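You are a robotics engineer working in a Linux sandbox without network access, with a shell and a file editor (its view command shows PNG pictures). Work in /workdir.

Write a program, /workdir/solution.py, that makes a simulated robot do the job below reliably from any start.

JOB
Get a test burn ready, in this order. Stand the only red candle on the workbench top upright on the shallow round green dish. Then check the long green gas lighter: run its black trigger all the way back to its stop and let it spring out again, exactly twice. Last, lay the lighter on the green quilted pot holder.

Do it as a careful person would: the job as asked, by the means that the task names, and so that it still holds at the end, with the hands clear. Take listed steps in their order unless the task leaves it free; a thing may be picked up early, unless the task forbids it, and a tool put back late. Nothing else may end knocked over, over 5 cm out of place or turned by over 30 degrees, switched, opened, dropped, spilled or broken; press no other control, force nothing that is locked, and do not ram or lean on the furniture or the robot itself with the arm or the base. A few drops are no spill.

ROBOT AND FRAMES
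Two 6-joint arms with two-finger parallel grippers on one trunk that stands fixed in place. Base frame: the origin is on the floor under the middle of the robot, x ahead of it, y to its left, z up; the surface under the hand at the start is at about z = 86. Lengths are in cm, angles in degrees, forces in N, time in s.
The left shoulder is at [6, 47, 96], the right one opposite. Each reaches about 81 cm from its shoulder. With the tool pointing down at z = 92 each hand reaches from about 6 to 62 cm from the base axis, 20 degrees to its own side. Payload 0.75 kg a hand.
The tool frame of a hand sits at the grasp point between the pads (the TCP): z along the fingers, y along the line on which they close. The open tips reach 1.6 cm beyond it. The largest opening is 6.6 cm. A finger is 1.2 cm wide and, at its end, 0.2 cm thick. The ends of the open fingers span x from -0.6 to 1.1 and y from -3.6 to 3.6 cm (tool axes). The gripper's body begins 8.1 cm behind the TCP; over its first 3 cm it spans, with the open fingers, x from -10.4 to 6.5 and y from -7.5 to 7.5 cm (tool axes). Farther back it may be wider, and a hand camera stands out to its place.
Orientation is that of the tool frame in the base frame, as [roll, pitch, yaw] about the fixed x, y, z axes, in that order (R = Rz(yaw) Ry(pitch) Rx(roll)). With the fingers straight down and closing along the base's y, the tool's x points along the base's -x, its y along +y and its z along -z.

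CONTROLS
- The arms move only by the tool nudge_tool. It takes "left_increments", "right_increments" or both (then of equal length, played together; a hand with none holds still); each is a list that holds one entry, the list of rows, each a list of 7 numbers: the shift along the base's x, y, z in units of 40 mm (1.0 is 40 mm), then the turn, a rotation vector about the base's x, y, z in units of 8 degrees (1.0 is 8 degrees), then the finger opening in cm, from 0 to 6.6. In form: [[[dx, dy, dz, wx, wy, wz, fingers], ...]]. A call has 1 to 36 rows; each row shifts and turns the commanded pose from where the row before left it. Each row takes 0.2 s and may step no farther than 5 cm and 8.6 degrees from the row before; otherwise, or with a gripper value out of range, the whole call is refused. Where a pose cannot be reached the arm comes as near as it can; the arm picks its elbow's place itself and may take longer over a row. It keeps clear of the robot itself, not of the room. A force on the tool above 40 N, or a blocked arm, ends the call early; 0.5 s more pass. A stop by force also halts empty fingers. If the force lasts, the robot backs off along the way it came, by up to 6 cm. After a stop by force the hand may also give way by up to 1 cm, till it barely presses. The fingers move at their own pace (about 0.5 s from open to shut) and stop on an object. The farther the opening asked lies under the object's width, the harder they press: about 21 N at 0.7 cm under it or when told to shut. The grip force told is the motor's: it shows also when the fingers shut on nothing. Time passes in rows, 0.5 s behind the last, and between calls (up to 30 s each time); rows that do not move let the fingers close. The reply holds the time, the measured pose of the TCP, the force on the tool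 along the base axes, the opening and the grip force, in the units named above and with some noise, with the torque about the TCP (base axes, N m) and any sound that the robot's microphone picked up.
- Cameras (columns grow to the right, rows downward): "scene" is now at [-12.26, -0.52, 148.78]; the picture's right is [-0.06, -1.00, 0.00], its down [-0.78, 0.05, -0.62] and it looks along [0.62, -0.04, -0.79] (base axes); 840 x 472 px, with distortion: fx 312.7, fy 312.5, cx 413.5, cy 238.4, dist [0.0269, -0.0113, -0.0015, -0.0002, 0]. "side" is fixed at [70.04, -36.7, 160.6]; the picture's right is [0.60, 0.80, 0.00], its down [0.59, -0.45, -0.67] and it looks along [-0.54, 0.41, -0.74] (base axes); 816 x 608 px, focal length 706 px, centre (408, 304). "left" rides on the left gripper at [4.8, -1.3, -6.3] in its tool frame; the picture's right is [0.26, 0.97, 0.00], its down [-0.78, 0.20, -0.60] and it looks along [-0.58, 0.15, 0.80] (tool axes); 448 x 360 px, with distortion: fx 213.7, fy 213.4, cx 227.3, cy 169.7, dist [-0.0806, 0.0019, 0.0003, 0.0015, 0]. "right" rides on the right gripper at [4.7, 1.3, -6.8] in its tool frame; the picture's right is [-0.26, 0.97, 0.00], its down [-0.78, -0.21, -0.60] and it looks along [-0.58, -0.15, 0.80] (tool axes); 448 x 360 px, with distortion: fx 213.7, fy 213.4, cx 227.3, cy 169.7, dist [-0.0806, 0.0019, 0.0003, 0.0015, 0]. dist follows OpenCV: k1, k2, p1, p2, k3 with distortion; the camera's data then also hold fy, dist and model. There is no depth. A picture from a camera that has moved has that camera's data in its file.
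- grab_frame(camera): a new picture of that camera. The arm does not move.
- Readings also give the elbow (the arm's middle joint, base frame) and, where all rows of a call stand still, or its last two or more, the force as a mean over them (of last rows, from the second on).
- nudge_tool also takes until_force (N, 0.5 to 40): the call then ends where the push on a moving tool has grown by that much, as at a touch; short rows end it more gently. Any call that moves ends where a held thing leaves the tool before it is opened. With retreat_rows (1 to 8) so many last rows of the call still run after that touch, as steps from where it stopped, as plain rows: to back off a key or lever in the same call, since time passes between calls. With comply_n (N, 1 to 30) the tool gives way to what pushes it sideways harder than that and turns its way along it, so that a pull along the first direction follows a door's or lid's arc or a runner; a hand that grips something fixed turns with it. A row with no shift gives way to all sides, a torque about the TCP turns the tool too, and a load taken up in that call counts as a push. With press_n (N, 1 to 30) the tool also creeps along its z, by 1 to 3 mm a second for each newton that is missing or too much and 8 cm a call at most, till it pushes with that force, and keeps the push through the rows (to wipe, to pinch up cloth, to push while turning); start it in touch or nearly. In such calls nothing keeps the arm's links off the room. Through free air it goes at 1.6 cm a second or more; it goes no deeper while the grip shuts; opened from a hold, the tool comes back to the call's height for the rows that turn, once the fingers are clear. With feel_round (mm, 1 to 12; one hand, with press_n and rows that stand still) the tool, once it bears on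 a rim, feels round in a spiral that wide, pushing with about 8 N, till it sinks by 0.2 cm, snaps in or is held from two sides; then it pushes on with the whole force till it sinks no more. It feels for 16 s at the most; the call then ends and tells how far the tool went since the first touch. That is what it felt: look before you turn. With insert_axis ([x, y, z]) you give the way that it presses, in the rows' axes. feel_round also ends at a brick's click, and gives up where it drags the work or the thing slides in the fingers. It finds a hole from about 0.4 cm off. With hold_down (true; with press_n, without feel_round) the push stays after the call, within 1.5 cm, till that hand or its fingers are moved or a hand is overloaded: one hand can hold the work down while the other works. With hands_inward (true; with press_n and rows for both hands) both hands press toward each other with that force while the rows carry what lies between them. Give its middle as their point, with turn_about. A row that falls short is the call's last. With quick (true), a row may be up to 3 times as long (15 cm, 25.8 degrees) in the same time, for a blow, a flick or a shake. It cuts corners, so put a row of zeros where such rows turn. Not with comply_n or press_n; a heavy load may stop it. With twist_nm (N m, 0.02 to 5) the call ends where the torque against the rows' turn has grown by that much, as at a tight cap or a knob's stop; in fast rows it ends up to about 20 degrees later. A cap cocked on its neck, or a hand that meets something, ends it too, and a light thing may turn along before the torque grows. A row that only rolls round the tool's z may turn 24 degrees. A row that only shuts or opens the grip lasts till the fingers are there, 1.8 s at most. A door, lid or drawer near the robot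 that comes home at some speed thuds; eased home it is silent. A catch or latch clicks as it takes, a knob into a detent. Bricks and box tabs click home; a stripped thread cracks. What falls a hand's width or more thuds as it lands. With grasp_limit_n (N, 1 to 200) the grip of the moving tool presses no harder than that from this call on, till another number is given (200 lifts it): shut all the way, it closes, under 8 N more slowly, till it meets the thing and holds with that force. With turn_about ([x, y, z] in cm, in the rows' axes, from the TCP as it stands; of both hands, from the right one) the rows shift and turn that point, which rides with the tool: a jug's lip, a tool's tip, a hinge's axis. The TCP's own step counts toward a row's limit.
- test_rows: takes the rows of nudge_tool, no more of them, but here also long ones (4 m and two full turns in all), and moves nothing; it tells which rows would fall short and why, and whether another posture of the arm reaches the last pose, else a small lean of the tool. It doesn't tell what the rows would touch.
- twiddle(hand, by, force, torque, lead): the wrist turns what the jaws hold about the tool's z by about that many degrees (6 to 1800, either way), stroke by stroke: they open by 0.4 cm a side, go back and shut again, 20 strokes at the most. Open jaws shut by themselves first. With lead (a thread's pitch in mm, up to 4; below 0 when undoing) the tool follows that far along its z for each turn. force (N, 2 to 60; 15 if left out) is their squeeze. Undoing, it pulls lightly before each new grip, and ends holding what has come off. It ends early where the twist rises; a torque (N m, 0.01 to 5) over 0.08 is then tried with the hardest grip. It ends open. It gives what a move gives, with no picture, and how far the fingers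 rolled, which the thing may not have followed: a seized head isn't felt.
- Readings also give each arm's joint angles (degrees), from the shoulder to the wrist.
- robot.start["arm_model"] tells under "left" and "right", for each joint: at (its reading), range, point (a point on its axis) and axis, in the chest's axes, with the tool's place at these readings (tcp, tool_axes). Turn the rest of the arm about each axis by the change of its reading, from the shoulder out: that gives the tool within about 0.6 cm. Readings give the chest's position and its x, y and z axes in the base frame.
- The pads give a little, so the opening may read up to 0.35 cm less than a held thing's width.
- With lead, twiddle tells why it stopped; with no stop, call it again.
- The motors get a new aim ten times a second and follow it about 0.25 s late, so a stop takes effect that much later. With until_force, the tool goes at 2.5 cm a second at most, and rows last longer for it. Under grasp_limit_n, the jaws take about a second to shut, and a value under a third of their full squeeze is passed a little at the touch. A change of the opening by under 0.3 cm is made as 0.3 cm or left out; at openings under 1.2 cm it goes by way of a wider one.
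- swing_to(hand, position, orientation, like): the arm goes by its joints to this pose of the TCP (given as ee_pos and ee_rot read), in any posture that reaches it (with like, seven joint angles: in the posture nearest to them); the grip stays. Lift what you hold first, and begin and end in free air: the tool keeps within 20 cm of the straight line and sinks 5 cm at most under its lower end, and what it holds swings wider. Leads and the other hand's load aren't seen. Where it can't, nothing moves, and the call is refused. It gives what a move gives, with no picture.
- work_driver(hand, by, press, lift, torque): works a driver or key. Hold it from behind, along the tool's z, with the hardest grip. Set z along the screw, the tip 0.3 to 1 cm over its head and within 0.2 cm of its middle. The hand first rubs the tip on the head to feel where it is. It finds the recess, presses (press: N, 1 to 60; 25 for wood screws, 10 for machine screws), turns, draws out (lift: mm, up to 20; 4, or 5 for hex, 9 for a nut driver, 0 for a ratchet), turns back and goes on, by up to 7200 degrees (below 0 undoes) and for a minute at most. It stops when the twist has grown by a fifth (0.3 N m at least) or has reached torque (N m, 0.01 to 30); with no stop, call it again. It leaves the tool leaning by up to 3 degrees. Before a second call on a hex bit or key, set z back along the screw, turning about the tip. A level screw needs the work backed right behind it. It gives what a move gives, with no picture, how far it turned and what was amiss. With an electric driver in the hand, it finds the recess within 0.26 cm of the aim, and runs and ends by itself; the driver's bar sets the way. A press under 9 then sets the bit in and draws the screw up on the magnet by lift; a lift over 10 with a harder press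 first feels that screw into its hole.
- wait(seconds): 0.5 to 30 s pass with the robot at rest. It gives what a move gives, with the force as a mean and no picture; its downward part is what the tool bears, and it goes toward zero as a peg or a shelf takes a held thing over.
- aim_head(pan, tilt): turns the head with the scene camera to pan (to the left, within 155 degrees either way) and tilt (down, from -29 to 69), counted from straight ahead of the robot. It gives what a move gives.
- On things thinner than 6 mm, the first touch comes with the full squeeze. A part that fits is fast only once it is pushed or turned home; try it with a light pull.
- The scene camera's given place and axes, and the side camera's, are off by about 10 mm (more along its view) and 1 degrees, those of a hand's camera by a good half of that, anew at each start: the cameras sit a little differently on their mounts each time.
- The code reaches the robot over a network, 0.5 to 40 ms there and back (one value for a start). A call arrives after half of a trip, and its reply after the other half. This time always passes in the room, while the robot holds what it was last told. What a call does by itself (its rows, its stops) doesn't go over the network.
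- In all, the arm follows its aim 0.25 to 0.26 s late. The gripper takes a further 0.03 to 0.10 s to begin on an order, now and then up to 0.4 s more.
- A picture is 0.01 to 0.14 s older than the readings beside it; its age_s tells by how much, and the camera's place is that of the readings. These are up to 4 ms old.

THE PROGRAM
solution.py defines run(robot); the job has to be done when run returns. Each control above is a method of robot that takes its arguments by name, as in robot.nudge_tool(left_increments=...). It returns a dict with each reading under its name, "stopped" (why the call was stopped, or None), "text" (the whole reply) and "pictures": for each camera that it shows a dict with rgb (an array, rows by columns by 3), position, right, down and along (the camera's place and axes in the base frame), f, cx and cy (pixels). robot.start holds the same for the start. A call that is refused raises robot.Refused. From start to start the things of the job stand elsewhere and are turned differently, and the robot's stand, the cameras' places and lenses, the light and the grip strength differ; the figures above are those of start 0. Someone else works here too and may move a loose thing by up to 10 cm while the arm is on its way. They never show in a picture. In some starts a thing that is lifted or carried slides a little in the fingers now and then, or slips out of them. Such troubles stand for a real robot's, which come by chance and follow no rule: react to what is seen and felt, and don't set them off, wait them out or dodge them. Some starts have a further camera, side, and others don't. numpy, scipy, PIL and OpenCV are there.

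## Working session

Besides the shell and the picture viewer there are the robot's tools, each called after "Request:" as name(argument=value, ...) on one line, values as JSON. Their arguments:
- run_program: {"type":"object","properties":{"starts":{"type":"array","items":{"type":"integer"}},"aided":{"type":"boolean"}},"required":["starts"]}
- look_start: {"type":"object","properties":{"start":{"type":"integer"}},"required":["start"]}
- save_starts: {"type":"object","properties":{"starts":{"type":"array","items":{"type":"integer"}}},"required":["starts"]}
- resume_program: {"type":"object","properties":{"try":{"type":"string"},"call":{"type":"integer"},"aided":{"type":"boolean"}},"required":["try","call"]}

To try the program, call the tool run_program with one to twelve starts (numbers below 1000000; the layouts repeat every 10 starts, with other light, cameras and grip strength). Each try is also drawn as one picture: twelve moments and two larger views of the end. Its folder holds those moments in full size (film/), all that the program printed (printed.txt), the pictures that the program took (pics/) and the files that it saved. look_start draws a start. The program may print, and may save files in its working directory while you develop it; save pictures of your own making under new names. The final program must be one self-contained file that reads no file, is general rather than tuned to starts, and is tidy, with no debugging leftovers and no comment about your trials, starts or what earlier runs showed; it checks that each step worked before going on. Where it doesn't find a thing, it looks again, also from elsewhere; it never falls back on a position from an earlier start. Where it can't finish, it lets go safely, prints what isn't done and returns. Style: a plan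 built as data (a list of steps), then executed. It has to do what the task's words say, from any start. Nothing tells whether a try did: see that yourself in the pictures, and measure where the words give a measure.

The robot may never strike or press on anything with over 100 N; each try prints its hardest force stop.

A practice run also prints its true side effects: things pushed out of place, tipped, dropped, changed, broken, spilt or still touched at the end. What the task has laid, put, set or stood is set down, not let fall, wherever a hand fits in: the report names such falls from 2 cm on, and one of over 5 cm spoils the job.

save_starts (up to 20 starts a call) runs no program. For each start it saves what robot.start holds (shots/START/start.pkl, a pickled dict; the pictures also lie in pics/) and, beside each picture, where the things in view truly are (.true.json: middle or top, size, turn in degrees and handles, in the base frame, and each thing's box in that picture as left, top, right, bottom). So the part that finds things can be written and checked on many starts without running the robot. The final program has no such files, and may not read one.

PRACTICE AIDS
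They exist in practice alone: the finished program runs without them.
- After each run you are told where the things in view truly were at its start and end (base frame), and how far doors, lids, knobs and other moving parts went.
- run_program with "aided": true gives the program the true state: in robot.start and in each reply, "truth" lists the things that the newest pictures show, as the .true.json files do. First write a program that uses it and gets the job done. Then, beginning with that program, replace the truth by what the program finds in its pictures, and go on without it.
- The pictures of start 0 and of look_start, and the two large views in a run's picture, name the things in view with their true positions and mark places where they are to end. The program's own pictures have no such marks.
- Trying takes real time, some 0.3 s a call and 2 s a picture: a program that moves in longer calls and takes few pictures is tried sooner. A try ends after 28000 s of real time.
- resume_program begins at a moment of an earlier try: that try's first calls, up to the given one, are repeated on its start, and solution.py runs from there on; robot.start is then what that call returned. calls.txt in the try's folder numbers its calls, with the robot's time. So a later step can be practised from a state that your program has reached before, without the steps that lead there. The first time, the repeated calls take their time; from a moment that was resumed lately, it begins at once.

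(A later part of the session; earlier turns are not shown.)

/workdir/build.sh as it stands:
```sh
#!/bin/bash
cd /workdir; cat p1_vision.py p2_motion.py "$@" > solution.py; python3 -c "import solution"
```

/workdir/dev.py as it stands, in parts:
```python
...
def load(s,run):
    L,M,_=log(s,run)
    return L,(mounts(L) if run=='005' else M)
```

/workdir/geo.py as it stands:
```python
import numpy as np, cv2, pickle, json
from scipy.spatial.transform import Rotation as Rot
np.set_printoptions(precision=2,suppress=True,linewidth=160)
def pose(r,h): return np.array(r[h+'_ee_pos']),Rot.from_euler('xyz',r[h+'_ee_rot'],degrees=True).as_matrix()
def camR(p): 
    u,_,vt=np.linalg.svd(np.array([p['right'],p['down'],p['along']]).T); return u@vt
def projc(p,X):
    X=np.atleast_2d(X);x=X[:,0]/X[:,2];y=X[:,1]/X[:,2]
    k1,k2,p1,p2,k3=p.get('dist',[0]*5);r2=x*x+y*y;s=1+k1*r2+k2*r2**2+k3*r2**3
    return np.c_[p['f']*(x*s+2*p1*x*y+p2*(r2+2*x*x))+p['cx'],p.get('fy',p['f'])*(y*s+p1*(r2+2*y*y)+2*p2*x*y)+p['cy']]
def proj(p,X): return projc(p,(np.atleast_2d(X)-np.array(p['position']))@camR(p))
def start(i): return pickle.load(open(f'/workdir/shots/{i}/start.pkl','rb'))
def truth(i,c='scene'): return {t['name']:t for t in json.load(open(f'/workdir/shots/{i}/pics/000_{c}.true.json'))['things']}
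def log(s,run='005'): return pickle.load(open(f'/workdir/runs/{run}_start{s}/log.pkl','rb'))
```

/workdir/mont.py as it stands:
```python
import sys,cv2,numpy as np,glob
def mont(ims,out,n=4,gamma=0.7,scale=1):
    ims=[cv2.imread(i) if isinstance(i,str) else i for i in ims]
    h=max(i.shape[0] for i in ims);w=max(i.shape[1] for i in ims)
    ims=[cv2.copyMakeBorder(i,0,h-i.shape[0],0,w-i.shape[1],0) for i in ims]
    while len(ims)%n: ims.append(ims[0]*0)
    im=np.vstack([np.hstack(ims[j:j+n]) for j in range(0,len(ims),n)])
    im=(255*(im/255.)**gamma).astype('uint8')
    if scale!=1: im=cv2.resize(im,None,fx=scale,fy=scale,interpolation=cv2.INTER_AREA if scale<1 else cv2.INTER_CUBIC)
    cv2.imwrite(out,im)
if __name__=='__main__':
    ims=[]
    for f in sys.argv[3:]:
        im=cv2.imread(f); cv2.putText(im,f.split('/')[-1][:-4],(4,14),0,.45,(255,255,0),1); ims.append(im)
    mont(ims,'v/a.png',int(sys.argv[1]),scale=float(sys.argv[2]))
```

```bash
cd /workdir && for s in 66 74; do awk '/STEP lay/{f=1} f' runs/022_start$s/out.txt | awk '/PIC.*deliver/{f=1} f' | grep -E "deliver|FIND pot" | sed -n 1,18p | cut -c1-150; echo; done; grep -E "^(6[0-9]|70) " runs/022_start73/out.txt | cut -c1-170
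```

```text
135 PIC 34 deliver left
   FIND pot holder q 0.85 [39.97, 28.16, 86.82] x [0.49, 0.87, 0.01] z [-0.04, 0.01, 1.0] err [0.27, 0.16, 0.82]
136 deliver l 3  [40.56, 25.01, 92.32] [179.3, 12.5, 105.2] [-10.7, 7.5, -0.3] 2.51 | [39.6, 30.8, 91.4] 12.0 2 -0.0 
137 deliver l 1  [40.86, 24.62, 91.45] [179.6, 11.9, 105.2] [-11.0, 7.3, 0.0] 2.51 | [39.9, 30.4, 90.6] 12.0 3 -0.0 
138 PIC 35 deliver left
   FIND pot holder q 0.83 [40.29, 27.74, 86.28] x [0.51, 0.86, -0.03] z [0.01, 0.03, 1.0] err [0.59, -0.26, 0.28]
139 deliver/set_down l 1  [40.96, 24.56, 91.2] [179.7, 11.8, 105.3] [-8.2, 5.0, 2.0] 2.51 | [40.0, 30.4, 90.4] 12.0 3 -0.0 
140 deliver/set_down l 1  [41.12, 24.45, 91.19] [179.4, 12.2, 105.2] [-1.7, 0.1, 4.9] 2.51 | [40.1, 30.3, 90.3] 12.0 3 -0.0 
141 deliver/set_down l 1  [41.03, 24.5, 90.93] [179.3, 12.2, 105.2] [1.0, -1.1, 5.1] 2.51 | [40.1, 30.3, 90.0] 12.0 2 -0.0 
142 deliver/set_down l 1  [41.04, 24.52, 90.67] [179.3, 12.2, 105.2] [1.1, -0.5, 6.0] 2.51 | [40.0, 30.3, 89.8] 12.0 2 -0.0 
143 deliver/set_down l 1  [40.94, 24.57, 90.33] [179.3, 12.2, 105.2] [1.7, -0.6, 6.7] 2.51 | [39.9, 30.4, 89.4] 12.0 2 -0.0 
144 deliver/set_down l 1  [40.89, 24.59, 90.03] [179.3, 12.3, 105.3] [1.3, -0.3, 6.7] 2.51 | [39.9, 30.4, 89.1] 12.0 2 -0.0 
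145 deliver/set_down l 1  [40.84, 24.61, 89.69] [179.3, 12.2, 105.1] [-0.1, -1.2, 6.5] 2.51 | [39.9, 30.4, 88.8] 12.0 2 -0.0 
146 deliver/set_down l 1  [40.82, 24.66, 89.38] [179.3, 12.2, 105.1] [0.6, -0.8, 5.6] 2.51 | [39.8, 30.4, 88.5] 12.0 2 -0.0 
147 deliver/set_down l 1  [40.85, 24.62, 89.17] [179.2, 12.3, 105.2] [1.1, -0.5, 7.8] 2.51 | [39.8, 30.4, 88.3] 12.0 2 -0.0 
148 deliver/set_down l 1  [40.93, 24.57, 89.14] [179.1, 12.5, 105.0] [-0.5, -0.6, 11.3] 2.51 | [39.9, 30.3, 88.2] 11.0 2 -0.0 
149 deliver/set_down l 1  [40.98, 24.57, 89.1] [179.0, 12.7, 105.0] [3.4, -1.2, 19.0] 2.51 | [40.0, 30.3, 88.1] 11.0 1 -0.0 
150 deliver/set_down l 1  [40.95, 24.58, 89.12] [179.1, 12.7, 105.3] [0.9, -0.6, 2.0] 2.51 | [39.9, 30.3, 88.1] 11.0 1 -0.0 

109 PIC 26 deliver left
   FIND pot holder q 0.93 [32.37, 21.35, 86.43] x [1.0, 0.08, 0.04] z [-0.04, 0.05, 1.0] err [-1.23, 0.65, 0.43]
110 deliver l 3  [34.36, 23.2, 91.32] [179.9, 20.2, -137.1] [9.3, -12.8, -2.0] 2.52 | [31.2, 20.1, 90.4] 131.0 2 -0.0 
111 PIC 27 deliver left
   FIND pot holder q 0.87 [33.25, 21.3, 86.17] x [0.99, 0.11, 0.02] z [-0.02, -0.0, 1.0] err [-0.35, 0.6, 0.17]
112 deliver l 1  [35.18, 23.64, 91.34] [-179.5, 19.8, -136.8] [-6.3, 5.8, -1.8] 2.52 | [32.0, 20.5, 90.5] 131.0 2 -0.0 
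113 deliver l 1  [35.5, 23.24, 91.26] [-179.3, 19.8, -136.6] [-8.6, 10.5, 0.2] 2.52 | [32.3, 20.1, 90.5] 131.0 2 -0.0 
114 deliver l 1  [35.6, 23.1, 91.09] [-179.0, 19.8, -136.5] [-4.6, 5.3, 3.1] 2.52 | [32.4, 20.0, 90.3] 131.0 2 -0.0 
115 PIC 28 deliver left
   FIND pot holder q 0.84 [33.7, 21.48, 86.05] x [-0.08, 1.0, -0.02] z [0.02, 0.02, 1.0] err [0.1, 0.78, 0.05]
116 deliver/set_down l 1  [35.72, 22.98, 91.01] [-178.6, 19.8, -136.3] [1.2, 0.1, 5.9] 2.52 | [32.5, 19.9, 90.2] 131.0 3 -0.0 
117 deliver/set_down l 1  [35.75, 22.92, 90.76] [-178.4, 19.8, -136.3] [2.4, -2.1, 6.5] 2.52 | [32.6, 19.8, 89.9] 131.0 3 -0.0 
118 deliver/set_down l 1  [35.67, 23.01, 90.46] [-178.4, 19.8, -136.3] [1.9, -1.4, 6.2] 2.52 | [32.5, 19.9, 89.6] 131.0 3 -0.0 
119 deliver/set_down l 1  [35.63, 23.06, 90.17] [-178.4, 19.8, -136.3] [2.2, -1.6, 6.7] 2.52 | [32.4, 20.0, 89.3] 131.0 3 -0.0 
120 deliver/set_down l 1  [35.68, 23.01, 89.87] [-178.4, 19.8, -136.3] [2.6, -2.5, 6.2] 2.52 | [32.5, 19.9, 89.0] 131.0 3 -0.0 
121 deliver/set_down l 1  [35.6, 23.1, 89.56] [-178.4, 19.8, -136.3] [1.0, -1.8, 5.8] 2.52 | [32.4, 20.0, 88.7] 131.0 3 -0.0 
122 deliver/set_down l 1  [35.6, 23.08, 89.24] [-178.4, 19.8, -136.2] [2.4, -0.8, 6.0] 2.52 | [32.4, 20.0, 88.4] 131.0 3 -0.0 
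123 deliver/set_down l 1  [35.6, 23.06, 88.98] [-178.4, 19.8, -136.3] [1.7, -3.2, 7.4] 2.52 | [32.4, 19.9, 88.2] 131.0 3 -0.0 

60 stroke r 7 4 [37.11, -1.21, 90.45] [167.7, -16.0, 96.4] [-0.6, -0.9, 9.4] 0.0 | [37.3, 1.0, 87.0] 2.0 0 -0.0 
61 stroke r 7 8 [37.11, -1.21, 90.36] [167.7, -15.9, 96.4] [4.4, 6.2, 13.7] 0.0 | [37.3, 1.0, 87.0] 2.0 0 0.08 
62 stroke r 7 12 [37.01, -1.32, 90.16] [167.9, -15.7, 96.2] [9.5, 12.0, 19.9] 0.0 | [37.2, 0.9, 87.0] 2.0 0 0.27 
63 stroke r 7 15 [36.97, -1.35, 90.12] [167.9, -15.4, 96.3] [4.2, 5.3, 20.6] 0.0 | [37.2, 0.8, 87.0] 2.0 0 0.31  heard: click
64 stroke r 7 18 [36.96, -1.37, 89.97] [168.0, -15.3, 96.2] [-2.8, -5.1, 21.3] 0.0 | [37.1, 0.8, 87.0] 2.0 0 0.46 
65 stroke r 7 21 [36.95, -1.36, 89.92] [167.9, -15.0, 96.3] [-7.6, -13.4, 29.2] 0.0 | [37.1, 0.8, 87.0] 2.0 0 0.5 
66 stroke r 7 24 [36.97, -1.36, 89.92] [167.9, -15.0, 96.3] [-10.5, -17.6, 32.8] 0.0 | [37.1, 0.8, 87.0] 2.0 0 0.5 
67 stroke r 7  [37.17, -1.25, 90.45] [167.3, -15.4, 96.5] [-1.4, -2.3, 2.4] 0.03 | [37.3, 0.9, 87.0] 2.0 0 0.02 STOP stopped in row 2 (right hand): the force on the tool 
68 stroke r 4  [36.73, -1.48, 91.03] [169.4, -14.3, 95.8] [1.3, 2.7, -5.9] 0.0 | [37.0, 0.7, 87.0] 2.0 0 -0.0 
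69 stroke r 3  [36.88, -1.24, 92.88] [168.0, -15.8, 96.7] [2.3, 3.7, -5.8] 0.0 | [37.0, 0.7, 87.0] 2.0 0 -0.0 
70 close_in/park/park r 6  [35.36, -3.51, 101.02] [167.8, -16.1, 96.7] [-1.5, -1.7, -9.4] 0.0 | [37.0, 0.7, 87.0] 2.0 0 -0.0 
```

```bash
cd /workdir && python3 - <<'E'
from dev import *
for s in (66,74):
    L,M=load(s,'022');last=None
    for i,l in enumerate(L):
        c=l['T'].get('pot holder',{}).get('centre')
        if c!=last: print(s,i,l['tag'],l['cam'],c)
        last=c
E
grep -E "^(149|15[0-6]) " runs/022_start66/out.txt | cut -c1-170;grep -E "^(12[4-9]|13[0-3]) " runs/022_start74/out.txt | cut -c1-170
```

```text
66 0 locate/park/park left [39.7, 28.0, 86.6]
66 36 is_in_place left [38.9, 28.0, 86.6]
74 0 locate/park/park left [33.6, 20.7, 86.6]
74 29 is_in_place left [33.3, 21.0, 86.6]
149 deliver/set_down l 1  [40.98, 24.57, 89.1] [179.0, 12.7, 105.0] [3.4, -1.2, 19.0] 2.51 | [40.0, 30.3, 88.1] 11.0 1 -0.0 
150 deliver/set_down l 1  [40.95, 24.58, 89.12] [179.1, 12.7, 105.3] [0.9, -0.6, 2.0] 2.51 | [39.9, 30.3, 88.1] 11.0 1 -0.0 
151 deliver/let_go/grip l 1  [40.87, 24.68, 89.11] [179.3, 12.5, 105.2] [-0.1, -0.9, 0.8] 4.88 | [39.3, 30.3, 88.1] 11.0 2 -0.0 
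152 deliver/let_go l 4  [40.55, 24.78, 91.55] [-179.0, 11.1, 105.3] [1.1, -0.9, -9.7] 4.9 | [39.2, 30.3, 88.1] 11.0 2 -0.0 
153 is_in_place l 5  [40.06, 27.49, 98.23] [-178.9, 11.0, 105.5] [1.4, -1.1, -8.2] 6.59 | [39.2, 30.3, 88.1] 11.0 2 -0.0 
154 PIC 36 is_in_place left
155 finish/park/park l 12  [30.0, 65.9, 107.47] [178.4, 1.3, 178.9] [-7.6, -7.1, -7.7] 6.59 | [39.2, 30.3, 88.1] 11.0 2 -0.0 
156 PIC 37 finish/is_in_place scene
124 deliver/set_down l 1  [35.62, 23.07, 88.85] [-178.2, 19.8, -136.4] [1.8, -2.0, 9.2] 2.5 | [32.4, 19.9, 88.1] 131.0 2 -0.0 
125 deliver/set_down l 1  [35.67, 23.04, 88.75] [-178.0, 19.9, -136.4] [1.6, -1.8, 12.8] 2.48 | [32.5, 19.9, 88.1] 131.0 2 -0.0 
126 deliver/set_down l 1  [35.71, 23.01, 88.7] [-177.8, 20.1, -136.5] [-0.5, -2.3, 18.3] 2.48 | [32.5, 19.9, 88.1] 131.0 1 -0.0 
127 deliver/set_down l 1  [35.64, 23.06, 88.68] [-177.9, 20.2, -136.5] [-0.7, 2.3, 2.8] 2.48 | [32.5, 19.9, 88.1] 131.0 1 -0.0 
128 deliver/let_go/grip l 1  [35.43, 23.15, 88.64] [-178.6, 19.9, -136.8] [-1.9, 3.8, 0.1] 4.88 | [32.3, 20.2, 88.1] 131.0 1 -0.0 
129 deliver/let_go l 4  [35.24, 23.43, 91.31] [179.2, 20.0, -137.4] [-1.4, 0.7, -9.4] 4.88 | [32.3, 20.2, 88.1] 131.0 1 -0.0 
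130 is_in_place l 5  [32.74, 20.62, 97.19] [179.2, 20.3, -137.5] [0.8, 1.2, -9.5] 6.6 | [32.3, 20.2, 88.1] 131.0 1 -0.0 
131 PIC 29 is_in_place left
132 finish/park/park l 3  [32.75, 20.45, 101.08] [179.3, 20.3, -137.1] [0.3, 1.3, -9.0] 6.6 | [32.3, 20.2, 88.1] 131.0 1 -0.0 
133 finish/park/park l 14  [29.79, 65.65, 107.13] [-177.5, -0.6, -179.2] [-8.2, -7.2, -8.6] 6.6 | [32.3, 20.2, 88.1] 131.0 1 -0.0 
```

Request:
run_program(starts=[1001,2312,3623,4934,15245,26556,37867,48178,59489,60790,71818,82929], aided=true)

```text
start 1001: the program ran to its end; ended at 144 s after 143 calls; force stops 0; side effects: none; picture: runs/023_start1001/film.png
truly, at the start (base frame, cm): red candle middle [35.8, -24.5, 89.2], turned -10.0 degrees; candle dish middle [24.5, -31.7, 86.8], turned -179.0 degrees; lighter trigger middle [33.2, -2.2, 88.4], slid to -0.0 (shut 0.0, open 0.5); long gas lighter middle [32.8, -3.9, 87.0], turned 167.0 degrees; pot holder middle [33.4, 30.0, 86.6], turned 10.0 degrees; kitchen scale tare button middle [42.0, -30.0, 87.9], slid to -0.0 (shut 0.0, open 0.2); wicked tealight cup middle [44.4, 3.5, 87.3], turned -90.0 degrees; wicked tealight cup middle [44.8, -2.3, 87.3], turned -90.0 degrees; kitchen scale middle [50.9, -25.0, 86.9], turned -93.0 degrees; nail middle [52.7, 15.2, 90.2], turned -90.0 degrees; wicked tealight cup middle [50.6, 3.5, 87.3], turned -90.0 degrees; wicked tealight cup middle [51.0, -2.3, 87.3], turned -90.0 degrees; nail middle [52.7, 20.8, 90.2], turned -90.0 degrees; second mould cavity middle [52.7, 15.2, 87.1], slid to -0.0 (shut 0.0, open 0.0); silicone candle mould middle [55.5, 18.0, 89.4], turned -90.0 degrees; packing drawer middle [43.2, -0.1, 73.1], slid to 0.0 (shut 0.0, open 38.0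)
truly, at the end (base frame, cm): red candle middle [24.3, -32.1, 89.7], turned -10.0 degrees; candle dish middle [24.5, -31.7, 86.8], turned -179.0 degrees; lighter trigger middle [33.2, 29.0, 89.4], slid to -0.0 (shut 0.0, open 0.5); long gas lighter middle [32.2, 27.6, 88.0], turned 145.0 degrees; pot holder middle [33.4, 30.0, 86.6], turned 10.0 degrees; enamel saucepan middle [60.6, 64.5, 90.4], turned 52.0 degrees; tool drawer middle [43.2, 59.7, 73.1], slid to 0.0 (shut 0.0, open 38.0); kitchen scale tare button middle [42.0, -30.0, 87.9], slid to -0.0 (shut 0.0, open 0.2)
truly, parts that move: lighter trigger slides from 0 (shut) to 5 (open) mm: -0 at the start, -0 to 5 on the way, -0 at the end; kitchen scale tare button slides from 0 (shut) to 2 (open) mm: -0 at the start, -0 to -0 on the way, -0 at the end; second mould cavity slides from 0 (shut) to 0 (open) mm: -0 at the start, -0 to -0 on the way, -0 at the end; packing drawer slides from 0 (shut) to 380 (open) mm: 0 at the start, 0 to 0 on the way, 0 at the end; tool drawer slides from 0 (shut) to 380 (open) mm: 0 at the start, 0 to 0 on the way, 0 at the end
Done.

start 2312: the program ran to its end; ended at 149 s after 138 calls; force stops 0; side effects: none; picture: runs/023_start2312/film.png
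truly, at the start (base frame, cm): red candle middle [40.7, 1.6, 89.2], turned -141.0 degrees; candle dish middle [33.2, -22.9, 86.8], turned 177.0 degrees; lighter trigger middle [25.1, 18.3, 88.4], slid to -0.0 (shut 0.0, open 0.5); long gas lighter middle [26.1, 16.8, 87.0], turned -147.0 degrees; pot holder middle [31.5, 42.4, 86.6], turned 16.0 degrees; nail middle [52.7, 30.8, 90.2], turned -90.0 degrees; nail middle [52.7, 25.2, 90.2], turned -90.0 degrees; silicone candle mould middle [55.5, 28.0, 89.4], turned -90.0 degrees; kitchen scale tare button middle [43.8, -20.0, 87.9], slid to -0.0 (shut 0.0, open 0.2); nail middle [58.3, 30.8, 90.2], turned -90.0 degrees; wicked tealight cup middle [46.2, 13.5, 87.3], turned -90.0 degrees; nail middle [58.3, 25.2, 90.2], turned -90.0 degrees; wicked tealight cup middle [52.4, 13.5, 87.3], turned -90.0 degrees; wicked tealight cup middle [46.6, 7.7, 87.3], turned -90.0 degrees; kitchen scale middle [52.7, -15.0, 86.9], turned -93.0 degrees; wicked tealight cup middle [52.8, 7.7, 87.3], turned -90.0 degrees
truly, at the end (base frame, cm): red candle middle [32.7, -23.2, 89.7], turned -140.0 degrees; candle dish middle [33.2, -22.9, 86.8], turned 177.0 degrees; lighter trigger middle [32.5, 41.1, 89.4], slid to -0.0 (shut 0.0, open 0.5); long gas lighter middle [31.8, 39.6, 88.0], turned 156.0 degrees; pot holder middle [31.5, 42.4, 86.6], turned 16.0 degrees; enamel saucepan middle [60.6, 74.5, 90.4], turned 52.0 degrees; tool drawer middle [43.2, 69.7, 73.1], slid to 0.0 (shut 0.0, open 38.0); nail middle [52.7, 30.8, 90.2], turned -90.0 degrees
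truly, parts that move: lighter trigger slides from 0 (shut) to 5 (open) mm: -0 at the start, -0 to 5 on the way, -0 at the end; kitchen scale tare button slides from 0 (shut) to 2 (open) mm: -0 at the start, -0 to -0 on the way, -0 at the end; tool drawer slides from 0 (shut) to 380 (open) mm: 0 at the start, 0 to 0 on the way, 0 at the end; packing drawer slides from 0 (shut) to 380 (open) mm: 0 at the start, 0 to 0 on the way, 0 at the end
Done.

start 3623: the program ran to its end; ended at 157 s after 139 calls; force stops 0; side effects: none; picture: runs/023_start3623/film.png
truly, at the start (base frame, cm): red candle middle [46.4, 0.1, 89.2], turned 80.0 degrees; candle dish middle [31.6, -19.4, 86.8], turned 133.0 degrees; lighter trigger middle [37.3, -0.8, 88.4], slid to -0.0 (shut 0.0, open 0.5); long gas lighter middle [37.2, 0.9, 87.0], turned 2.0 degrees; pot holder middle [40.4, 42.5, 86.6], turned 29.0 degrees; kitchen scale tare button middle [47.9, -20.1, 87.9], slid to -0.0 (shut 0.0, open 0.2); wicked tealight cup middle [50.7, 7.7, 87.3], turned -90.0 degrees; wicked tealight cup middle [50.3, 13.5, 87.3], turned -90.0 degrees; kitchen scale middle [56.8, -15.0, 86.9], turned -93.0 degrees; wicked tealight cup middle [56.9, 7.7, 87.3], turned -90.0 degrees; wicked tealight cup middle [56.5, 13.5, 87.3], turned -90.0 degrees; nail middle [57.7, 25.2, 90.2], turned -90.0 degrees; second mould cavity middle [57.7, 25.2, 87.1], slid to -0.0 (shut 0.0, open 0.0); nail middle [57.7, 30.8, 90.2], turned -90.0 degrees; packing drawer middle [48.2, 9.9, 73.1], slid to 0.0 (shut 0.0, open 38.0); silicone candle mould middle [60.5, 28.0, 89.4], turned -90.0 degrees
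truly, at the end (base frame, cm): red candle middle [31.6, -19.7, 89.7], turned 80.0 degrees; candle dish middle [31.6, -19.4, 86.8], turned 133.0 degrees; lighter trigger middle [41.2, 42.0, 89.5], slid to -0.0 (shut 0.0, open 0.5); long gas lighter middle [41.5, 43.7, 88.1], turned -11.0 degrees; pot holder middle [40.4, 42.5, 86.6], turned 29.0 degrees; enamel saucepan middle [65.6, 74.5, 90.4], turned 52.0 degrees; tool drawer middle [48.3, 69.7, 73.1], slid to 0.0 (shut 0.0, open 38.0)
truly, parts that move: lighter trigger slides from 0 (shut) to 5 (open) mm: -0 at the start, -0 to 5 on the way, -0 at the end; kitchen scale tare button slides from 0 (shut) to 2 (open) mm: -0 at the start, -0 to -0 on the way, -0 at the end; second mould cavity slides from 0 (shut) to 0 (open) mm: -0 at the start, -0 to -0 on the way, -0 at the end; packing drawer slides from 0 (shut) to 380 (open) mm: 0 at the start, 0 to 0 on the way, 0 at the end; tool drawer slides from 0 (shut) to 380 (open) mm: 0 at the start, 0 to 0 on the way, 0 at the end; first mould cavity slides from 0 (shut) to 0 (open) mm: -0 at the start, -0 to -0 on the way, -0 at the end
Done.

start 4934: the program ran to its end; ended at 152 s after 148 calls; force stops 0; side effects: none; picture: runs/023_start4934/film.png
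truly, at the start (base frame, cm): red candle middle [46.0, -10.9, 89.2], turned -139.0 degrees; candle dish middle [34.5, -24.4, 86.8], turned -19.0 degrees; lighter trigger middle [43.3, 6.2, 88.4], slid to -0.0 (shut 0.0, open 0.5); long gas lighter middle [41.6, 6.0, 87.0], turned 96.0 degrees; pot holder middle [33.6, 20.7, 86.6], turned -178.0 degrees; nail middle [57.7, 20.2, 90.2], turned -90.0 degrees; wicked tealight cup middle [56.9, -3.3, 87.3], turned -90.0 degrees; wicked tealight cup middle [56.5, 2.5, 87.3], turned -90.0 degrees; nail middle [57.7, 25.8, 90.2], turned -90.0 degrees; silicone candle mould middle [60.5, 23.0, 89.4], turned -90.0 degrees; kitchen scale tare button middle [54.1, -31.1, 87.9], slid to -0.0 (shut 0.0, open 0.2); packing drawer middle [48.2, 4.9, 73.1], slid to 0.0 (shut 0.0, open 38.0); nail middle [63.3, 20.2, 90.2], turned -90.0 degrees; wicked tealight cup middle [63.1, -3.3, 87.3], turned -90.0 degrees; wicked tealight cup middle [62.7, 2.5, 87.3], turned -90.0 degrees; nail middle [63.3, 25.8, 90.2], turned -90.0 degrees
truly, at the end (base frame, cm): red candle middle [33.6, -24.4, 89.7], turned -142.0 degrees; candle dish middle [34.5, -24.4, 86.8], turned -19.0 degrees; lighter trigger middle [34.0, 21.8, 89.4], slid to -0.0 (shut 0.0, open 0.5); long gas lighter middle [32.6, 20.7, 88.1], turned 129.0 degrees; pot holder middle [33.6, 20.7, 86.6], turned -178.0 degrees; enamel saucepan middle [65.6, 69.5, 90.4], turned 52.0 degrees; tool drawer middle [48.2, 64.7, 73.1], slid to 0.0 (shut 0.0, open 38.0); kitchen scale tare button middle [54.1, -31.1, 87.9], slid to -0.0 (shut 0.0, open 0.2)
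truly, parts that move: lighter trigger slides from 0 (shut) to 5 (open) mm: -0 at the start, -0 to 5 on the way, -0 at the end; kitchen scale tare button slides from 0 (shut) to 2 (open) mm: -0 at the start, -0 to -0 on the way, -0 at the end; packing drawer slides from 0 (shut) to 380 (open) mm: 0 at the start, 0 to 0 on the way, 0 at the end; tool drawer slides from 0 (shut) to 380 (open) mm: 0 at the start, 0 to 0 on the way, 0 at the end
Done.

start 15245: the program ran to its end; ended at 148 s after 149 calls; force stops 0; side effects: none; picture: runs/023_start15245/film.png
truly, at the start (base frame, cm): red candle middle [55.2, -7.0, 89.2], turned 96.0 degrees; candle dish middle [39.8, -18.0, 86.8], turned -97.0 degrees; lighter trigger middle [40.3, 11.4, 88.4], slid to -0.0 (shut 0.0, open 0.5); long gas lighter middle [41.5, 10.2, 87.0], turned -135.0 degrees; pot holder middle [42.5, 39.2, 86.6], turned -67.0 degrees; wicked tealight cup middle [55.5, 8.5, 87.3], turned -90.0 degrees; nail middle [62.7, 20.2, 90.2], turned -90.0 degrees; nail middle [62.7, 25.8, 90.2], turned -90.0 degrees; wicked tealight cup middle [55.9, 2.7, 87.3], turned -90.0 degrees; wicked tealight cup middle [61.7, 8.5, 87.3], turned -90.0 degrees; silicone candle mould middle [65.5, 23.0, 89.4], turned -90.0 degrees; nail middle [68.3, 20.2, 90.2], turned -90.0 degrees; nail middle [68.3, 25.8, 90.2], turned -90.0 degrees; wicked tealight cup middle [62.1, 2.7, 87.3], turned -90.0 degrees
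truly, at the end (base frame, cm): red candle middle [39.6, -17.9, 89.7], turned 83.0 degrees; candle dish middle [39.8, -18.0, 86.8], turned -97.0 degrees; lighter trigger middle [41.6, 39.2, 89.5], slid to -0.0 (shut 0.0, open 0.5); long gas lighter middle [41.2, 37.5, 88.1], turned 167.0 degrees; pot holder middle [42.5, 39.2, 86.6], turned -68.0 degrees; tool drawer middle [53.2, 64.7, 73.1], slid to 0.0 (shut 0.0, open 38.0); enamel saucepan middle [70.6, 69.5, 90.4], turned 52.0 degrees
truly, parts that move: lighter trigger slides from 0 (shut) to 5 (open) mm: -0 at the start, -0 to 5 on the way, -0 at the end; tool drawer slides from 0 (shut) to 380 (open) mm: 0 at the start, 0 to 0 on the way, 0 at the end; kitchen scale tare button slides from 0 (shut) to 2 (open) mm: -0 at the start, -0 to -0 on the way, -0 at the end; packing drawer slides from 0 (shut) to 380 (open) mm: 0 at the start, 0 to 0 on the way, 0 at the end
Done.

start 26556: the program ran to its end; ended at 148 s after 146 calls; force stops 0; side effects: none; picture: runs/023_start26556/film.png
truly, at the start (base frame, cm): red candle middle [51.6, -20.7, 89.2], turned -88.0 degrees; candle dish middle [40.5, -13.6, 86.8], turned -83.0 degrees; lighter trigger middle [31.2, 3.6, 88.4], slid to -0.0 (shut 0.0, open 0.5); long gas lighter middle [30.3, 5.0, 87.0], turned 31.0 degrees; pot holder middle [39.7, 28.0, 86.6], turned 147.0 degrees; nail middle [57.7, 15.2, 90.2], turned -90.0 degrees; nail middle [57.7, 20.8, 90.2], turned -90.0 degrees; silicone candle mould middle [60.5, 18.0, 89.4], turned -90.0 degrees; nail middle [63.3, 15.2, 90.2], turned -90.0 degrees; wicked tealight cup middle [61.0, 3.5, 87.3], turned -90.0 degrees; nail middle [63.3, 20.8, 90.2], turned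 -90.0 degrees; packing drawer middle [48.2, -0.1, 73.1], slid to 0.0 (shut 0.0, open 38.0); wicked tealight cup middle [61.4, -2.3, 87.3], turned -90.0 degrees
truly, at the end (base frame, cm): red candle middle [40.7, -13.5, 89.7], turned -88.0 degrees; candle dish middle [40.5, -13.6, 86.8], turned -83.0 degrees; lighter trigger middle [41.4, 27.4, 89.4], slid to -0.0 (shut 0.0, open 0.5); long gas lighter middle [41.1, 29.1, 88.0], turned 8.0 degrees; pot holder middle [39.7, 28.0, 86.6], turned 147.0 degrees; enamel saucepan middle [65.6, 64.5, 90.4], turned 52.0 degrees; tool drawer middle [48.2, 59.7, 73.1], slid to 0.0 (shut 0.0, open 38.0)
truly, parts that move: lighter trigger slides from 0 (shut) to 5 (open) mm: -0 at the start, -0 to 5 on the way, -0 at the end; packing drawer slides from 0 (shut) to 380 (open) mm: 0 at the start, 0 to 0 on the way, 0 at the end; tool drawer slides from 0 (shut) to 380 (open) mm: 0 at the start, 0 to 0 on the way, 0 at the end; kitchen scale tare button slides from 0 (shut) to 2 (open) mm: -0 at the start, -0 to -0 on the way, -0 at the end
Done.

start 37867: the program ran to its end; ended at 149 s after 142 calls; force stops 0; side effects: none; picture: runs/023_start37867/film.png
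truly, at the start (base frame, cm): red candle middle [48.3, -2.6, 89.2], turned 32.0 degrees; candle dish middle [34.7, -17.4, 86.8], turned -122.0 degrees; lighter trigger middle [32.7, 2.1, 88.4], slid to -0.0 (shut 0.0, open 0.5); long gas lighter middle [32.2, 3.7, 87.0], turned 18.0 degrees; pot holder middle [44.2, 42.4, 86.6], turned -3.0 degrees; nail middle [57.7, 25.2, 90.2], turned -90.0 degrees; wicked tealight cup middle [56.5, 10.5, 87.3], turned -90.0 degrees; nail middle [57.7, 30.8, 90.2], turned -90.0 degrees; wicked tealight cup middle [56.9, 4.7, 87.3], turned -90.0 degrees; silicone candle mould middle [60.5, 28.0, 89.4], turned -90.0 degrees; nail middle [63.3, 25.2, 90.2], turned -90.0 degrees; wicked tealight cup middle [62.7, 10.5, 87.3], turned -90.0 degrees; nail middle [63.3, 30.8, 90.2], turned -90.0 degrees; packing drawer middle [48.2, 9.9, 73.1], slid to 0.0 (shut 0.0, open 38.0); wicked tealight cup middle [63.1, 4.7, 87.3], turned -90.0 degrees
truly, at the end (base frame, cm): red candle middle [34.2, -17.6, 89.7], turned 32.0 degrees; candle dish middle [34.7, -17.4, 86.8], turned -122.0 degrees; lighter trigger middle [44.0, 41.1, 89.5], slid to -0.0 (shut 0.0, open 0.5); long gas lighter middle [42.9, 42.4, 88.1], turned 41.0 degrees; pot holder middle [44.2, 42.4, 86.6], turned -3.0 degrees; enamel saucepan middle [65.6, 74.5, 90.4], turned 52.0 degrees; tool drawer middle [48.3, 69.7, 73.1], slid to 0.0 (shut 0.0, open 38.0)
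truly, parts that move: lighter trigger slides from 0 (shut) to 5 (open) mm: -0 at the start, -0 to 5 on the way, -0 at the end; packing drawer slides from 0 (shut) to 380 (open) mm: 0 at the start, 0 to 0 on the way, 0 at the end; tool drawer slides from 0 (shut) to 380 (open) mm: 0 at the start, 0 to 0 on the way, 0 at the end; kitchen scale tare button slides from 0 (shut) to 2 (open) mm: -0 at the start, -0 to -0 on the way, -0 at the end
Done.

start 48178: the program ran to its end; ended at 155 s after 143 calls; force stops 0; side effects: none; picture: runs/023_start48178/film.png
truly, at the start (base frame, cm): red candle middle [42.0, 9.7, 89.2], turned 126.0 degrees; candle dish middle [25.8, -15.7, 86.8], turned 128.0 degrees; lighter trigger middle [29.0, 5.4, 88.4], slid to -0.0 (shut 0.0, open 0.5); long gas lighter middle [28.1, 6.9, 87.0], turned 31.0 degrees; pot holder middle [32.3, 43.0, 86.6], turned 13.0 degrees; nail middle [52.7, 25.8, 90.2], turned -90.0 degrees; nail middle [52.7, 20.2, 90.2], turned -90.0 degrees; second mould cavity middle [52.7, 20.2, 87.1], slid to -0.0 (shut 0.0, open 0.0); silicone candle mould middle [55.5, 23.0, 89.4], turned -90.0 degrees; nail middle [58.3, 25.8, 90.2], turned -90.0 degrees; wicked tealight cup middle [51.5, 12.3, 87.3], turned -90.0 degrees; kitchen scale tare button middle [49.1, -21.2, 87.9], slid to -0.0 (shut 0.0, open 0.2); wicked tealight cup middle [51.9, 6.5, 87.3], turned -90.0 degrees; wicked tealight cup middle [57.7, 12.3, 87.3], turned -90.0 degrees; wicked tealight cup middle [58.1, 6.5, 87.3], turned -90.0 degrees; kitchen scale middle [58.0, -16.2, 86.9], turned -93.0 degrees
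truly, at the end (base frame, cm): red candle middle [25.4, -15.6, 89.7], turned 111.0 degrees; candle dish middle [25.8, -15.7, 86.8], turned 128.0 degrees; lighter trigger middle [32.9, 41.2, 89.5], slid to -0.0 (shut 0.0, open 0.5); long gas lighter middle [31.5, 42.2, 88.1], turned 54.0 degrees; pot holder middle [32.3, 43.0, 86.6], turned 13.0 degrees; enamel saucepan middle [60.6, 69.5, 90.4], turned 52.0 degrees; tool drawer middle [43.2, 64.7, 73.1], slid to 0.0 (shut 0.0, open 38.0)
truly, parts that move: lighter trigger slides from 0 (shut) to 5 (open) mm: -0 at the start, -0 to 5 on the way, -0 at the end; second mould cavity slides from 0 (shut) to 0 (open) mm: -0 at the start, -0 to -0 on the way, -0 at the end; kitchen scale tare button slides from 0 (shut) to 2 (open) mm: -0 at the start, -0 to -0 on the way, -0 at the end; tool drawer slides from 0 (shut) to 380 (open) mm: 0 at the start, 0 to 0 on the way, 0 at the end; packing drawer slides from 0 (shut) to 380 (open) mm: 0 at the start, 0 to 0 on the way, 0 at the end
Done.

start 59489: the program ran to its end; ended at 142 s after 135 calls; force stops 0; side effects: none; picture: runs/023_start59489/film.png
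truly, at the start (base frame, cm): red candle middle [46.7, 9.1, 89.2], turned 27.0 degrees; candle dish middle [36.9, -13.8, 86.8], turned 168.0 degrees; lighter trigger middle [33.5, 7.6, 88.4], slid to -0.0 (shut 0.0, open 0.5); long gas lighter middle [34.5, 6.2, 87.0], turned -145.0 degrees; pot holder middle [42.5, 31.6, 86.6], turned 170.0 degrees; nail middle [57.7, 25.2, 90.2], turned -90.0 degrees; second mould cavity middle [57.7, 25.2, 87.1], slid to -0.0 (shut 0.0, open 0.0); silicone candle mould middle [60.5, 28.0, 89.4], turned -90.0 degrees; wicked tealight cup middle [59.9, 13.5, 87.3], turned -90.0 degrees; wicked tealight cup middle [60.3, 7.7, 87.3], turned -90.0 degrees; kitchen scale tare button middle [57.5, -20.0, 87.9], slid to -0.0 (shut 0.0, open 0.2); wicked tealight cup middle [66.1, 13.5, 87.3], turned -90.0 degrees; packing drawer middle [48.2, 9.9, 73.1], slid to 0.0 (shut 0.0, open 38.0); wicked tealight cup middle [66.5, 7.7, 87.3], turned -90.0 degrees; kitchen scale middle [66.4, -15.0, 86.9], turned -93.0 degrees
truly, at the end (base frame, cm): red candle middle [36.5, -13.6, 89.7], turned 43.0 degrees; candle dish middle [36.9, -13.8, 86.8], turned 168.0 degrees; lighter trigger middle [42.7, 32.6, 89.5], slid to -0.0 (shut 0.0, open 0.5); long gas lighter middle [43.3, 31.0, 88.1], turned -159.0 degrees; pot holder middle [42.5, 31.6, 86.6], turned 170.0 degrees; enamel saucepan middle [65.6, 74.5, 90.4], turned 52.0 degrees; tool drawer middle [48.2, 69.7, 73.1], slid to 0.0 (shut 0.0, open 38.0)
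truly, parts that move: lighter trigger slides from 0 (shut) to 5 (open) mm: -0 at the start, -0 to 5 on the way, -0 at the end; second mould cavity slides from 0 (shut) to 0 (open) mm: -0 at the start, -0 to -0 on the way, -0 at the end; kitchen scale tare button slides from 0 (shut) to 2 (open) mm: -0 at the start, -0 to -0 on the way, -0 at the end; packing drawer slides from 0 (shut) to 380 (open) mm: 0 at the start, 0 to 0 on the way, 0 at the end; tool drawer slides from 0 (shut) to 380 (open) mm: 0 at the start, 0 to 0 on the way, 0 at the end
Done.

start 60790: the program ran to its end; ended at 150 s after 138 calls; force stops 0; side effects: none; picture: runs/023_start60790/film.png
truly, at the start (base frame, cm): red candle middle [44.3, 0.7, 89.2], turned 28.0 degrees; candle dish middle [30.1, -22.3, 86.8], turned -102.0 degrees; lighter trigger middle [26.6, 0.3, 88.4], slid to -0.0 (shut 0.0, open 0.5); long gas lighter middle [26.0, 1.9, 87.0], turned 19.0 degrees; pot holder middle [32.0, 31.9, 86.6], turned 73.0 degrees; nail middle [52.7, 15.2, 90.2], turned -90.0 degrees; wicked tealight cup middle [51.5, 8.6, 87.3], turned -90.0 degrees; nail middle [52.7, 20.8, 90.2], turned -90.0 degrees; wicked tealight cup middle [51.9, 2.8, 87.3], turned -90.0 degrees; second mould cavity middle [52.7, 15.2, 87.1], slid to -0.0 (shut 0.0, open 0.0); kitchen scale tare button middle [49.1, -25.0, 87.9], slid to -0.0 (shut 0.0, open 0.2); silicone candle mould middle [55.5, 18.0, 89.4], turned -90.0 degrees; wicked tealight cup middle [57.7, 8.6, 87.3], turned -90.0 degrees; wicked tealight cup middle [58.1, 2.8, 87.3], turned -90.0 degrees; packing drawer middle [43.2, -0.1, 73.1], slid to 0.0 (shut 0.0, open 38.0); kitchen scale middle [58.0, -19.9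, 86.9], turned -93.0 degrees
truly, at the end (base frame, cm): red candle middle [29.5, -22.5, 89.7], turned 27.0 degrees; candle dish middle [30.1, -22.3, 86.8], turned -102.0 degrees; lighter trigger middle [33.0, 32.4, 89.5], slid to -0.0 (shut 0.0, open 0.5); long gas lighter middle [32.1, 33.8, 88.1], turned 34.0 degrees; pot holder middle [32.0, 31.9, 86.6], turned 73.0 degrees; enamel saucepan middle [60.6, 64.5, 90.4], turned 52.0 degrees; tool drawer middle [43.2, 59.7, 73.1], slid to 0.0 (shut 0.0, open 38.0); kitchen scale tare button middle [49.1, -25.0, 87.9], slid to -0.0 (shut 0.0, open 0.2)
truly, parts that move: lighter trigger slides from 0 (shut) to 5 (open) mm: -0 at the start, -0 to 5 on the way, -0 at the end; second mould cavity slides from 0 (shut) to 0 (open) mm: -0 at the start, -0 to -0 on the way, -0 at the end; kitchen scale tare button slides from 0 (shut) to 2 (open) mm: -0 at the start, -0 to -0 on the way, -0 at the end; packing drawer slides from 0 (shut) to 380 (open) mm: 0 at the start, 0 to 0 on the way, 0 at the end; tool drawer slides from 0 (shut) to 380 (open) mm: 0 at the start, 0 to 0 on the way, 0 at the end
Done.

start 71818: the program ran to its end; ended at 166 s after 150 calls; force stops 0; side effects: none; picture: runs/023_start71818/film.png
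truly, at the start (base frame, cm): red candle middle [42.0, 9.7, 89.2], turned 126.0 degrees; candle dish middle [25.8, -15.7, 86.8], turned 128.0 degrees; lighter trigger middle [29.0, 5.4, 88.4], slid to -0.0 (shut 0.0, open 0.5); long gas lighter middle [28.1, 6.9, 87.0], turned 31.0 degrees; pot holder middle [32.3, 43.0, 86.6], turned 13.0 degrees; nail middle [52.7, 20.2, 90.2], turned -90.0 degrees; silicone candle mould middle [55.5, 23.0, 89.4], turned -90.0 degrees; nail middle [58.3, 25.8, 90.2], turned -90.0 degrees; wicked tealight cup middle [51.5, 12.3, 87.3], turned -90.0 degrees; kitchen scale tare button middle [49.1, -21.3, 87.9], slid to -0.0 (shut 0.0, open 0.2); wicked tealight cup middle [51.9, 6.5, 87.3], turned -90.0 degrees; wicked tealight cup middle [57.7, 12.3, 87.3], turned -90.0 degrees; kitchen scale middle [58.0, -16.2, 86.9], turned -93.0 degrees; wicked tealight cup middle [58.1, 6.5, 87.3], turned -90.0 degrees; packing drawer middle [43.2, 4.9, 73.1], slid to 0.0 (shut 0.0, open 38.0)
truly, at the end (base frame, cm): red candle middle [25.6, -15.5, 89.7], turned 95.0 degrees; candle dish middle [25.8, -15.7, 86.8], turned 128.0 degrees; lighter trigger middle [32.3, 41.0, 89.5], slid to -0.0 (shut 0.0, open 0.5); long gas lighter middle [30.9, 42.0, 88.1], turned 54.0 degrees; pot holder middle [31.9, 42.8, 86.6], turned 12.0 degrees; enamel saucepan middle [60.6, 69.5, 90.4], turned 52.0 degrees; tool drawer middle [43.2, 64.7, 73.1], slid to 0.0 (shut 0.0, open 38.0)
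truly, parts that move: lighter trigger slides from 0 (shut) to 5 (open) mm: -0 at the start, -0 to 5 on the way, -0 at the end; kitchen scale tare button slides from 0 (shut) to 2 (open) mm: -0 at the start, -0 to -0 on the way, -0 at the end; packing drawer slides from 0 (shut) to 380 (open) mm: 0 at the start, 0 to 0 on the way, 0 at the end; tool drawer slides from 0 (shut) to 380 (open) mm: 0 at the start, 0 to 0 on the way, 0 at the end
Done.

start 82929: the program ran to its end; ended at 151 s after 140 calls; force stops 0; side effects: none; picture: runs/023_start82929/film.png
truly, at the start (base frame, cm): red candle middle [46.7, 9.1, 89.2], turned 27.0 degrees; candle dish middle [36.9, -13.8, 86.8], turned 168.0 degrees; lighter trigger middle [33.5, 7.6, 88.4], slid to -0.0 (shut 0.0, open 0.5); long gas lighter middle [34.5, 6.2, 87.0], turned -145.0 degrees; pot holder middle [42.5, 31.6, 86.6], turned 170.0 degrees; nail middle [57.7, 30.8, 90.2], turned -90.0 degrees; nail middle [57.7, 25.2, 90.2], turned -90.0 degrees; silicone candle mould middle [60.5, 28.0, 89.4], turned -90.0 degrees; nail middle [63.3, 30.8, 90.2], turned -90.0 degrees; nail middle [63.3, 25.2, 90.2], turned -90.0 degrees; wicked tealight cup middle [59.9, 13.5, 87.3], turned -90.0 degrees; wicked tealight cup middle [60.3, 7.7, 87.3], turned -90.0 degrees; wicked tealight cup middle [66.1, 13.5, 87.3], turned -90.0 degrees; packing drawer middle [48.2, 9.9, 73.1], slid to 0.0 (shut 0.0, open 38.0); wicked tealight cup middle [66.5, 7.7, 87.3], turned -90.0 degrees; kitchen scale middle [66.4, -15.0, 86.9], turned -93.0 degrees
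truly, at the end (base frame, cm): red candle middle [36.4, -13.7, 89.7], turned 44.0 degrees; candle dish middle [36.9, -13.8, 86.8], turned 168.0 degrees; lighter trigger middle [42.7, 32.5, 89.5], slid to -0.0 (shut 0.0, open 0.5); long gas lighter middle [43.3, 30.9, 88.1], turned -158.0 degrees; pot holder middle [42.5, 31.6, 86.6], turned 170.0 degrees; enamel saucepan middle [65.6, 74.5, 90.4], turned 52.0 degrees; tool drawer middle [48.3, 69.7, 73.1], slid to 0.0 (shut 0.0, open 38.0)
truly, parts that move: lighter trigger slides from 0 (shut) to 5 (open) mm: -0 at the start, -0 to 5 on the way, -0 at the end; packing drawer slides from 0 (shut) to 380 (open) mm: 0 at the start, 0 to 0 on the way, 0 at the end; tool drawer slides from 0 (shut) to 380 (open) mm: 0 at the start, 0 to 0 on the way, 0 at the end; kitchen scale tare button slides from 0 (shut) to 2 (open) mm: -0 at the start, -0 to -0 on the way, -0 at the end
Done.
```

```bash
cd /workdir && python3 rep.py 023 | sed 's/\([0-9]\.[0-9][0-9]\)[0-9]*/\1/g'
```

```text
023_start1001 r16/0 r9/18 r0/24 r0/24 l24/136  [c8 f12 e15 F20 d0.0 t0] [c8 f12 e15 F19 d0.1 t0] q {'dish': 0.91, 'cand': 0.73, 'gas': (0.84, 1), 'hold': 0.8} carry [4.3 3.9] rel [0.0, 0.0] Fmax 24 [] [1.0, 1.0]
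023_start2312 r20/0 r36/0 l0/-1 l0/0 l0/-1  [c12 f15 e21 F33 d0.0 t0] [c12 f15 e21 F31 d0.1 t0] q {'dish': 0.73, 'cand': 0.76, 'gas': 0.74, 'hold': 0.87} carry [4.2 4.5] rel [0.0, 0.0] Fmax 27 [] [1.0, 1.0]
023_start3623 r28/0 l21/-30 l24/-32 l28/-36  [c12 f18 e21 F30 d0.3 t0] [c15 f18 e24 F34 d0.3 t0] q {'dish': 0.9, 'cand': 0.89, 'gas': 0.9, 'hold': 0.87} carry [4.5 4.8] rel [0.0, 0.1] Fmax 27 [] [0.98, 1.0]
023_start4934 r16/0 l21/51 l21/52 l28/60  [c12 f15 e21 F29 d0.3 t0] [c8 f12 e15 F23 d0.0 t0] q {'dish': 0.8, 'cand': 0.93, 'gas': 0.65, 'hold': 0.86} carry [3.1 4.2] rel [0.0, 0.0] Fmax 27 [] [1.0, 1.0]
023_start15245 r36/0 r48/0 l6/0 l6/-2 l0/0  [c8 f12 e15 F24 d0.0 t0] [c8 f12 e15 F21 d0.0 t0] q {'dish': 0.73, 'cand': 0.91, 'gas': 0.63, 'hold': 0.9} carry [4.2 4.2] rel [0.0, 0.0] Fmax 26 [] [1.0, 0.97]
023_start26556 r16/0 l9/1 l21/0 l24/0 l24/-3  [c8 f12 e15 F22 d0.0 t0] [c8 f12 e15 F21 d0.0 t0] q {'dish': 0.78, 'cand': 0.93, 'gas': 0.7, 'hold': 0.82} carry [4.1 4.1] rel [0.0, 0.1] Fmax 28 [] [1.0, 0.98]
023_start37867 r32/0 r24/0 l12/-13 l12/-10 l16/-15  [c8 f15 e18 F26 d0.1 t0] [c8 f15 e18 F24 d0.1 t0] q {'dish': 0.82, 'cand': 0.83, 'gas': 0.63, 'hold': 0.83} carry [4.3 3.6] rel [0.0, 0.0] Fmax 21 [] [1.0, 0.97]
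023_start48178 l44/-27 l0/-1 l0/0 l0/-1  [c12 f12 e21 F28 d0.0 t0] [c8 f12 e15 F23 d0.1 t0] q {'dish': 0.62, 'cand': 0.93, 'gas': 0.71, 'hold': 0.84} carry [5.1 4. ] rel [0.0, 0.0] Fmax 23 [] [0.98, 1.0]
023_start59489 r48/0 l0/1 l3/0 l0/1  [c8 f12 e15 F23 d0.1 t0] [c12 f12 e21 F29 d0.2 t0] q {'dish': (0.66, 1), 'cand': 0.9, 'gas': (0.9, 1), 'hold': 0.9} carry [4. 4.] rel [0.0, 0.1] Fmax 23 [] [1.0, 0.96]
023_start60790 r28/0 l9/-2 l9/-7 l12/-2  [c8 f15 e18 F30 d0.1 t0] [c8 f12 e15 F20 d0.0 t0] q {'dish': 0.91, 'cand': 0.87, 'gas': 0.77, 'hold': 0.91} carry [4.5 4. ] rel [0.0, 0.1] Fmax 24 [] [0.98, 1.0]
023_start71818 r44/0 l6/-1 l0/0 l4/-1  [c12 f18 e21 F27 d0.1 t0] [c15 f21 e27 F36 d0.3 t0] q {'dish': 0.78, 'cand': 0.88, 'gas': 0.78, 'hold': 0.77} carry [4.4 4.3] rel [0.0, 0.0] Fmax 27 [] [1.0, 0.98]
023_start82929 r44/0 l6/1 l3/0 l0/1  [c8 f12 e15 F23 d0.0 t0] [c12 f12 e21 F29 d0.1 t0] q {'dish': 0.64, 'cand': 0.93, 'gas': (0.88, 1), 'hold': 0.84} carry [4.5 4.1] rel [0.0, 0.1] Fmax 24 [] [1.0, 1.0]
```

```bash
cd /workdir && ./build.sh && awk 'length>120' solution.py; grep -c "" solution.py; grep -n "truth\|open(\|pickle\|imwrite\|shim" solution.py; grep -n "#" solution.py | grep -v "\-\-\-\-"; md5sum solution.py; cp solution.py final_v1.py
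```

```text
1100
78:# A shape is a list of convex parts, each a cloud of surface points and the name of its colour.
79:# The candle's wick points along its z; the lighter's barrel points along its x.
91:# A hand camera's sighting is exact relative to that hand's pose as it is read.
460:JOINT_STIFFNESS = np.array([43, 265, 1, 227, 10.4, 37.1, 10.4])  # N m per radian
545:                if self.read("opening") > 0.12:  # a candle may be left hanging by its wick
654:# `hold` is where the thing's origin lies in the tool frame. `turn` and `shift` take the thing to
655:# its rest: `offset` from the middle of its support or, with none, on the bench for a new grip.
703:            blind = half_turn / 180 * (1 + (max(lean - 16, 0) / 4) ** 2)  # the butt hides the pot holder
809:STOP_PER_CLICK = 1.55  # the trigger's spring pushes back this much harder at its stop than at its click
823:    # Looking
891:    # Moving things
940:        if grip.turn[2, 2] < 0.7:  # tipping the hand over changes the error of its height reading
993:    # The trigger
1038:    # Ending
49e629d55188cd2c039f1546879b1a42  solution.pygrep: warning: stray \ before -
grep: warning: stray \ before -
grep: warning: stray \ before -
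```

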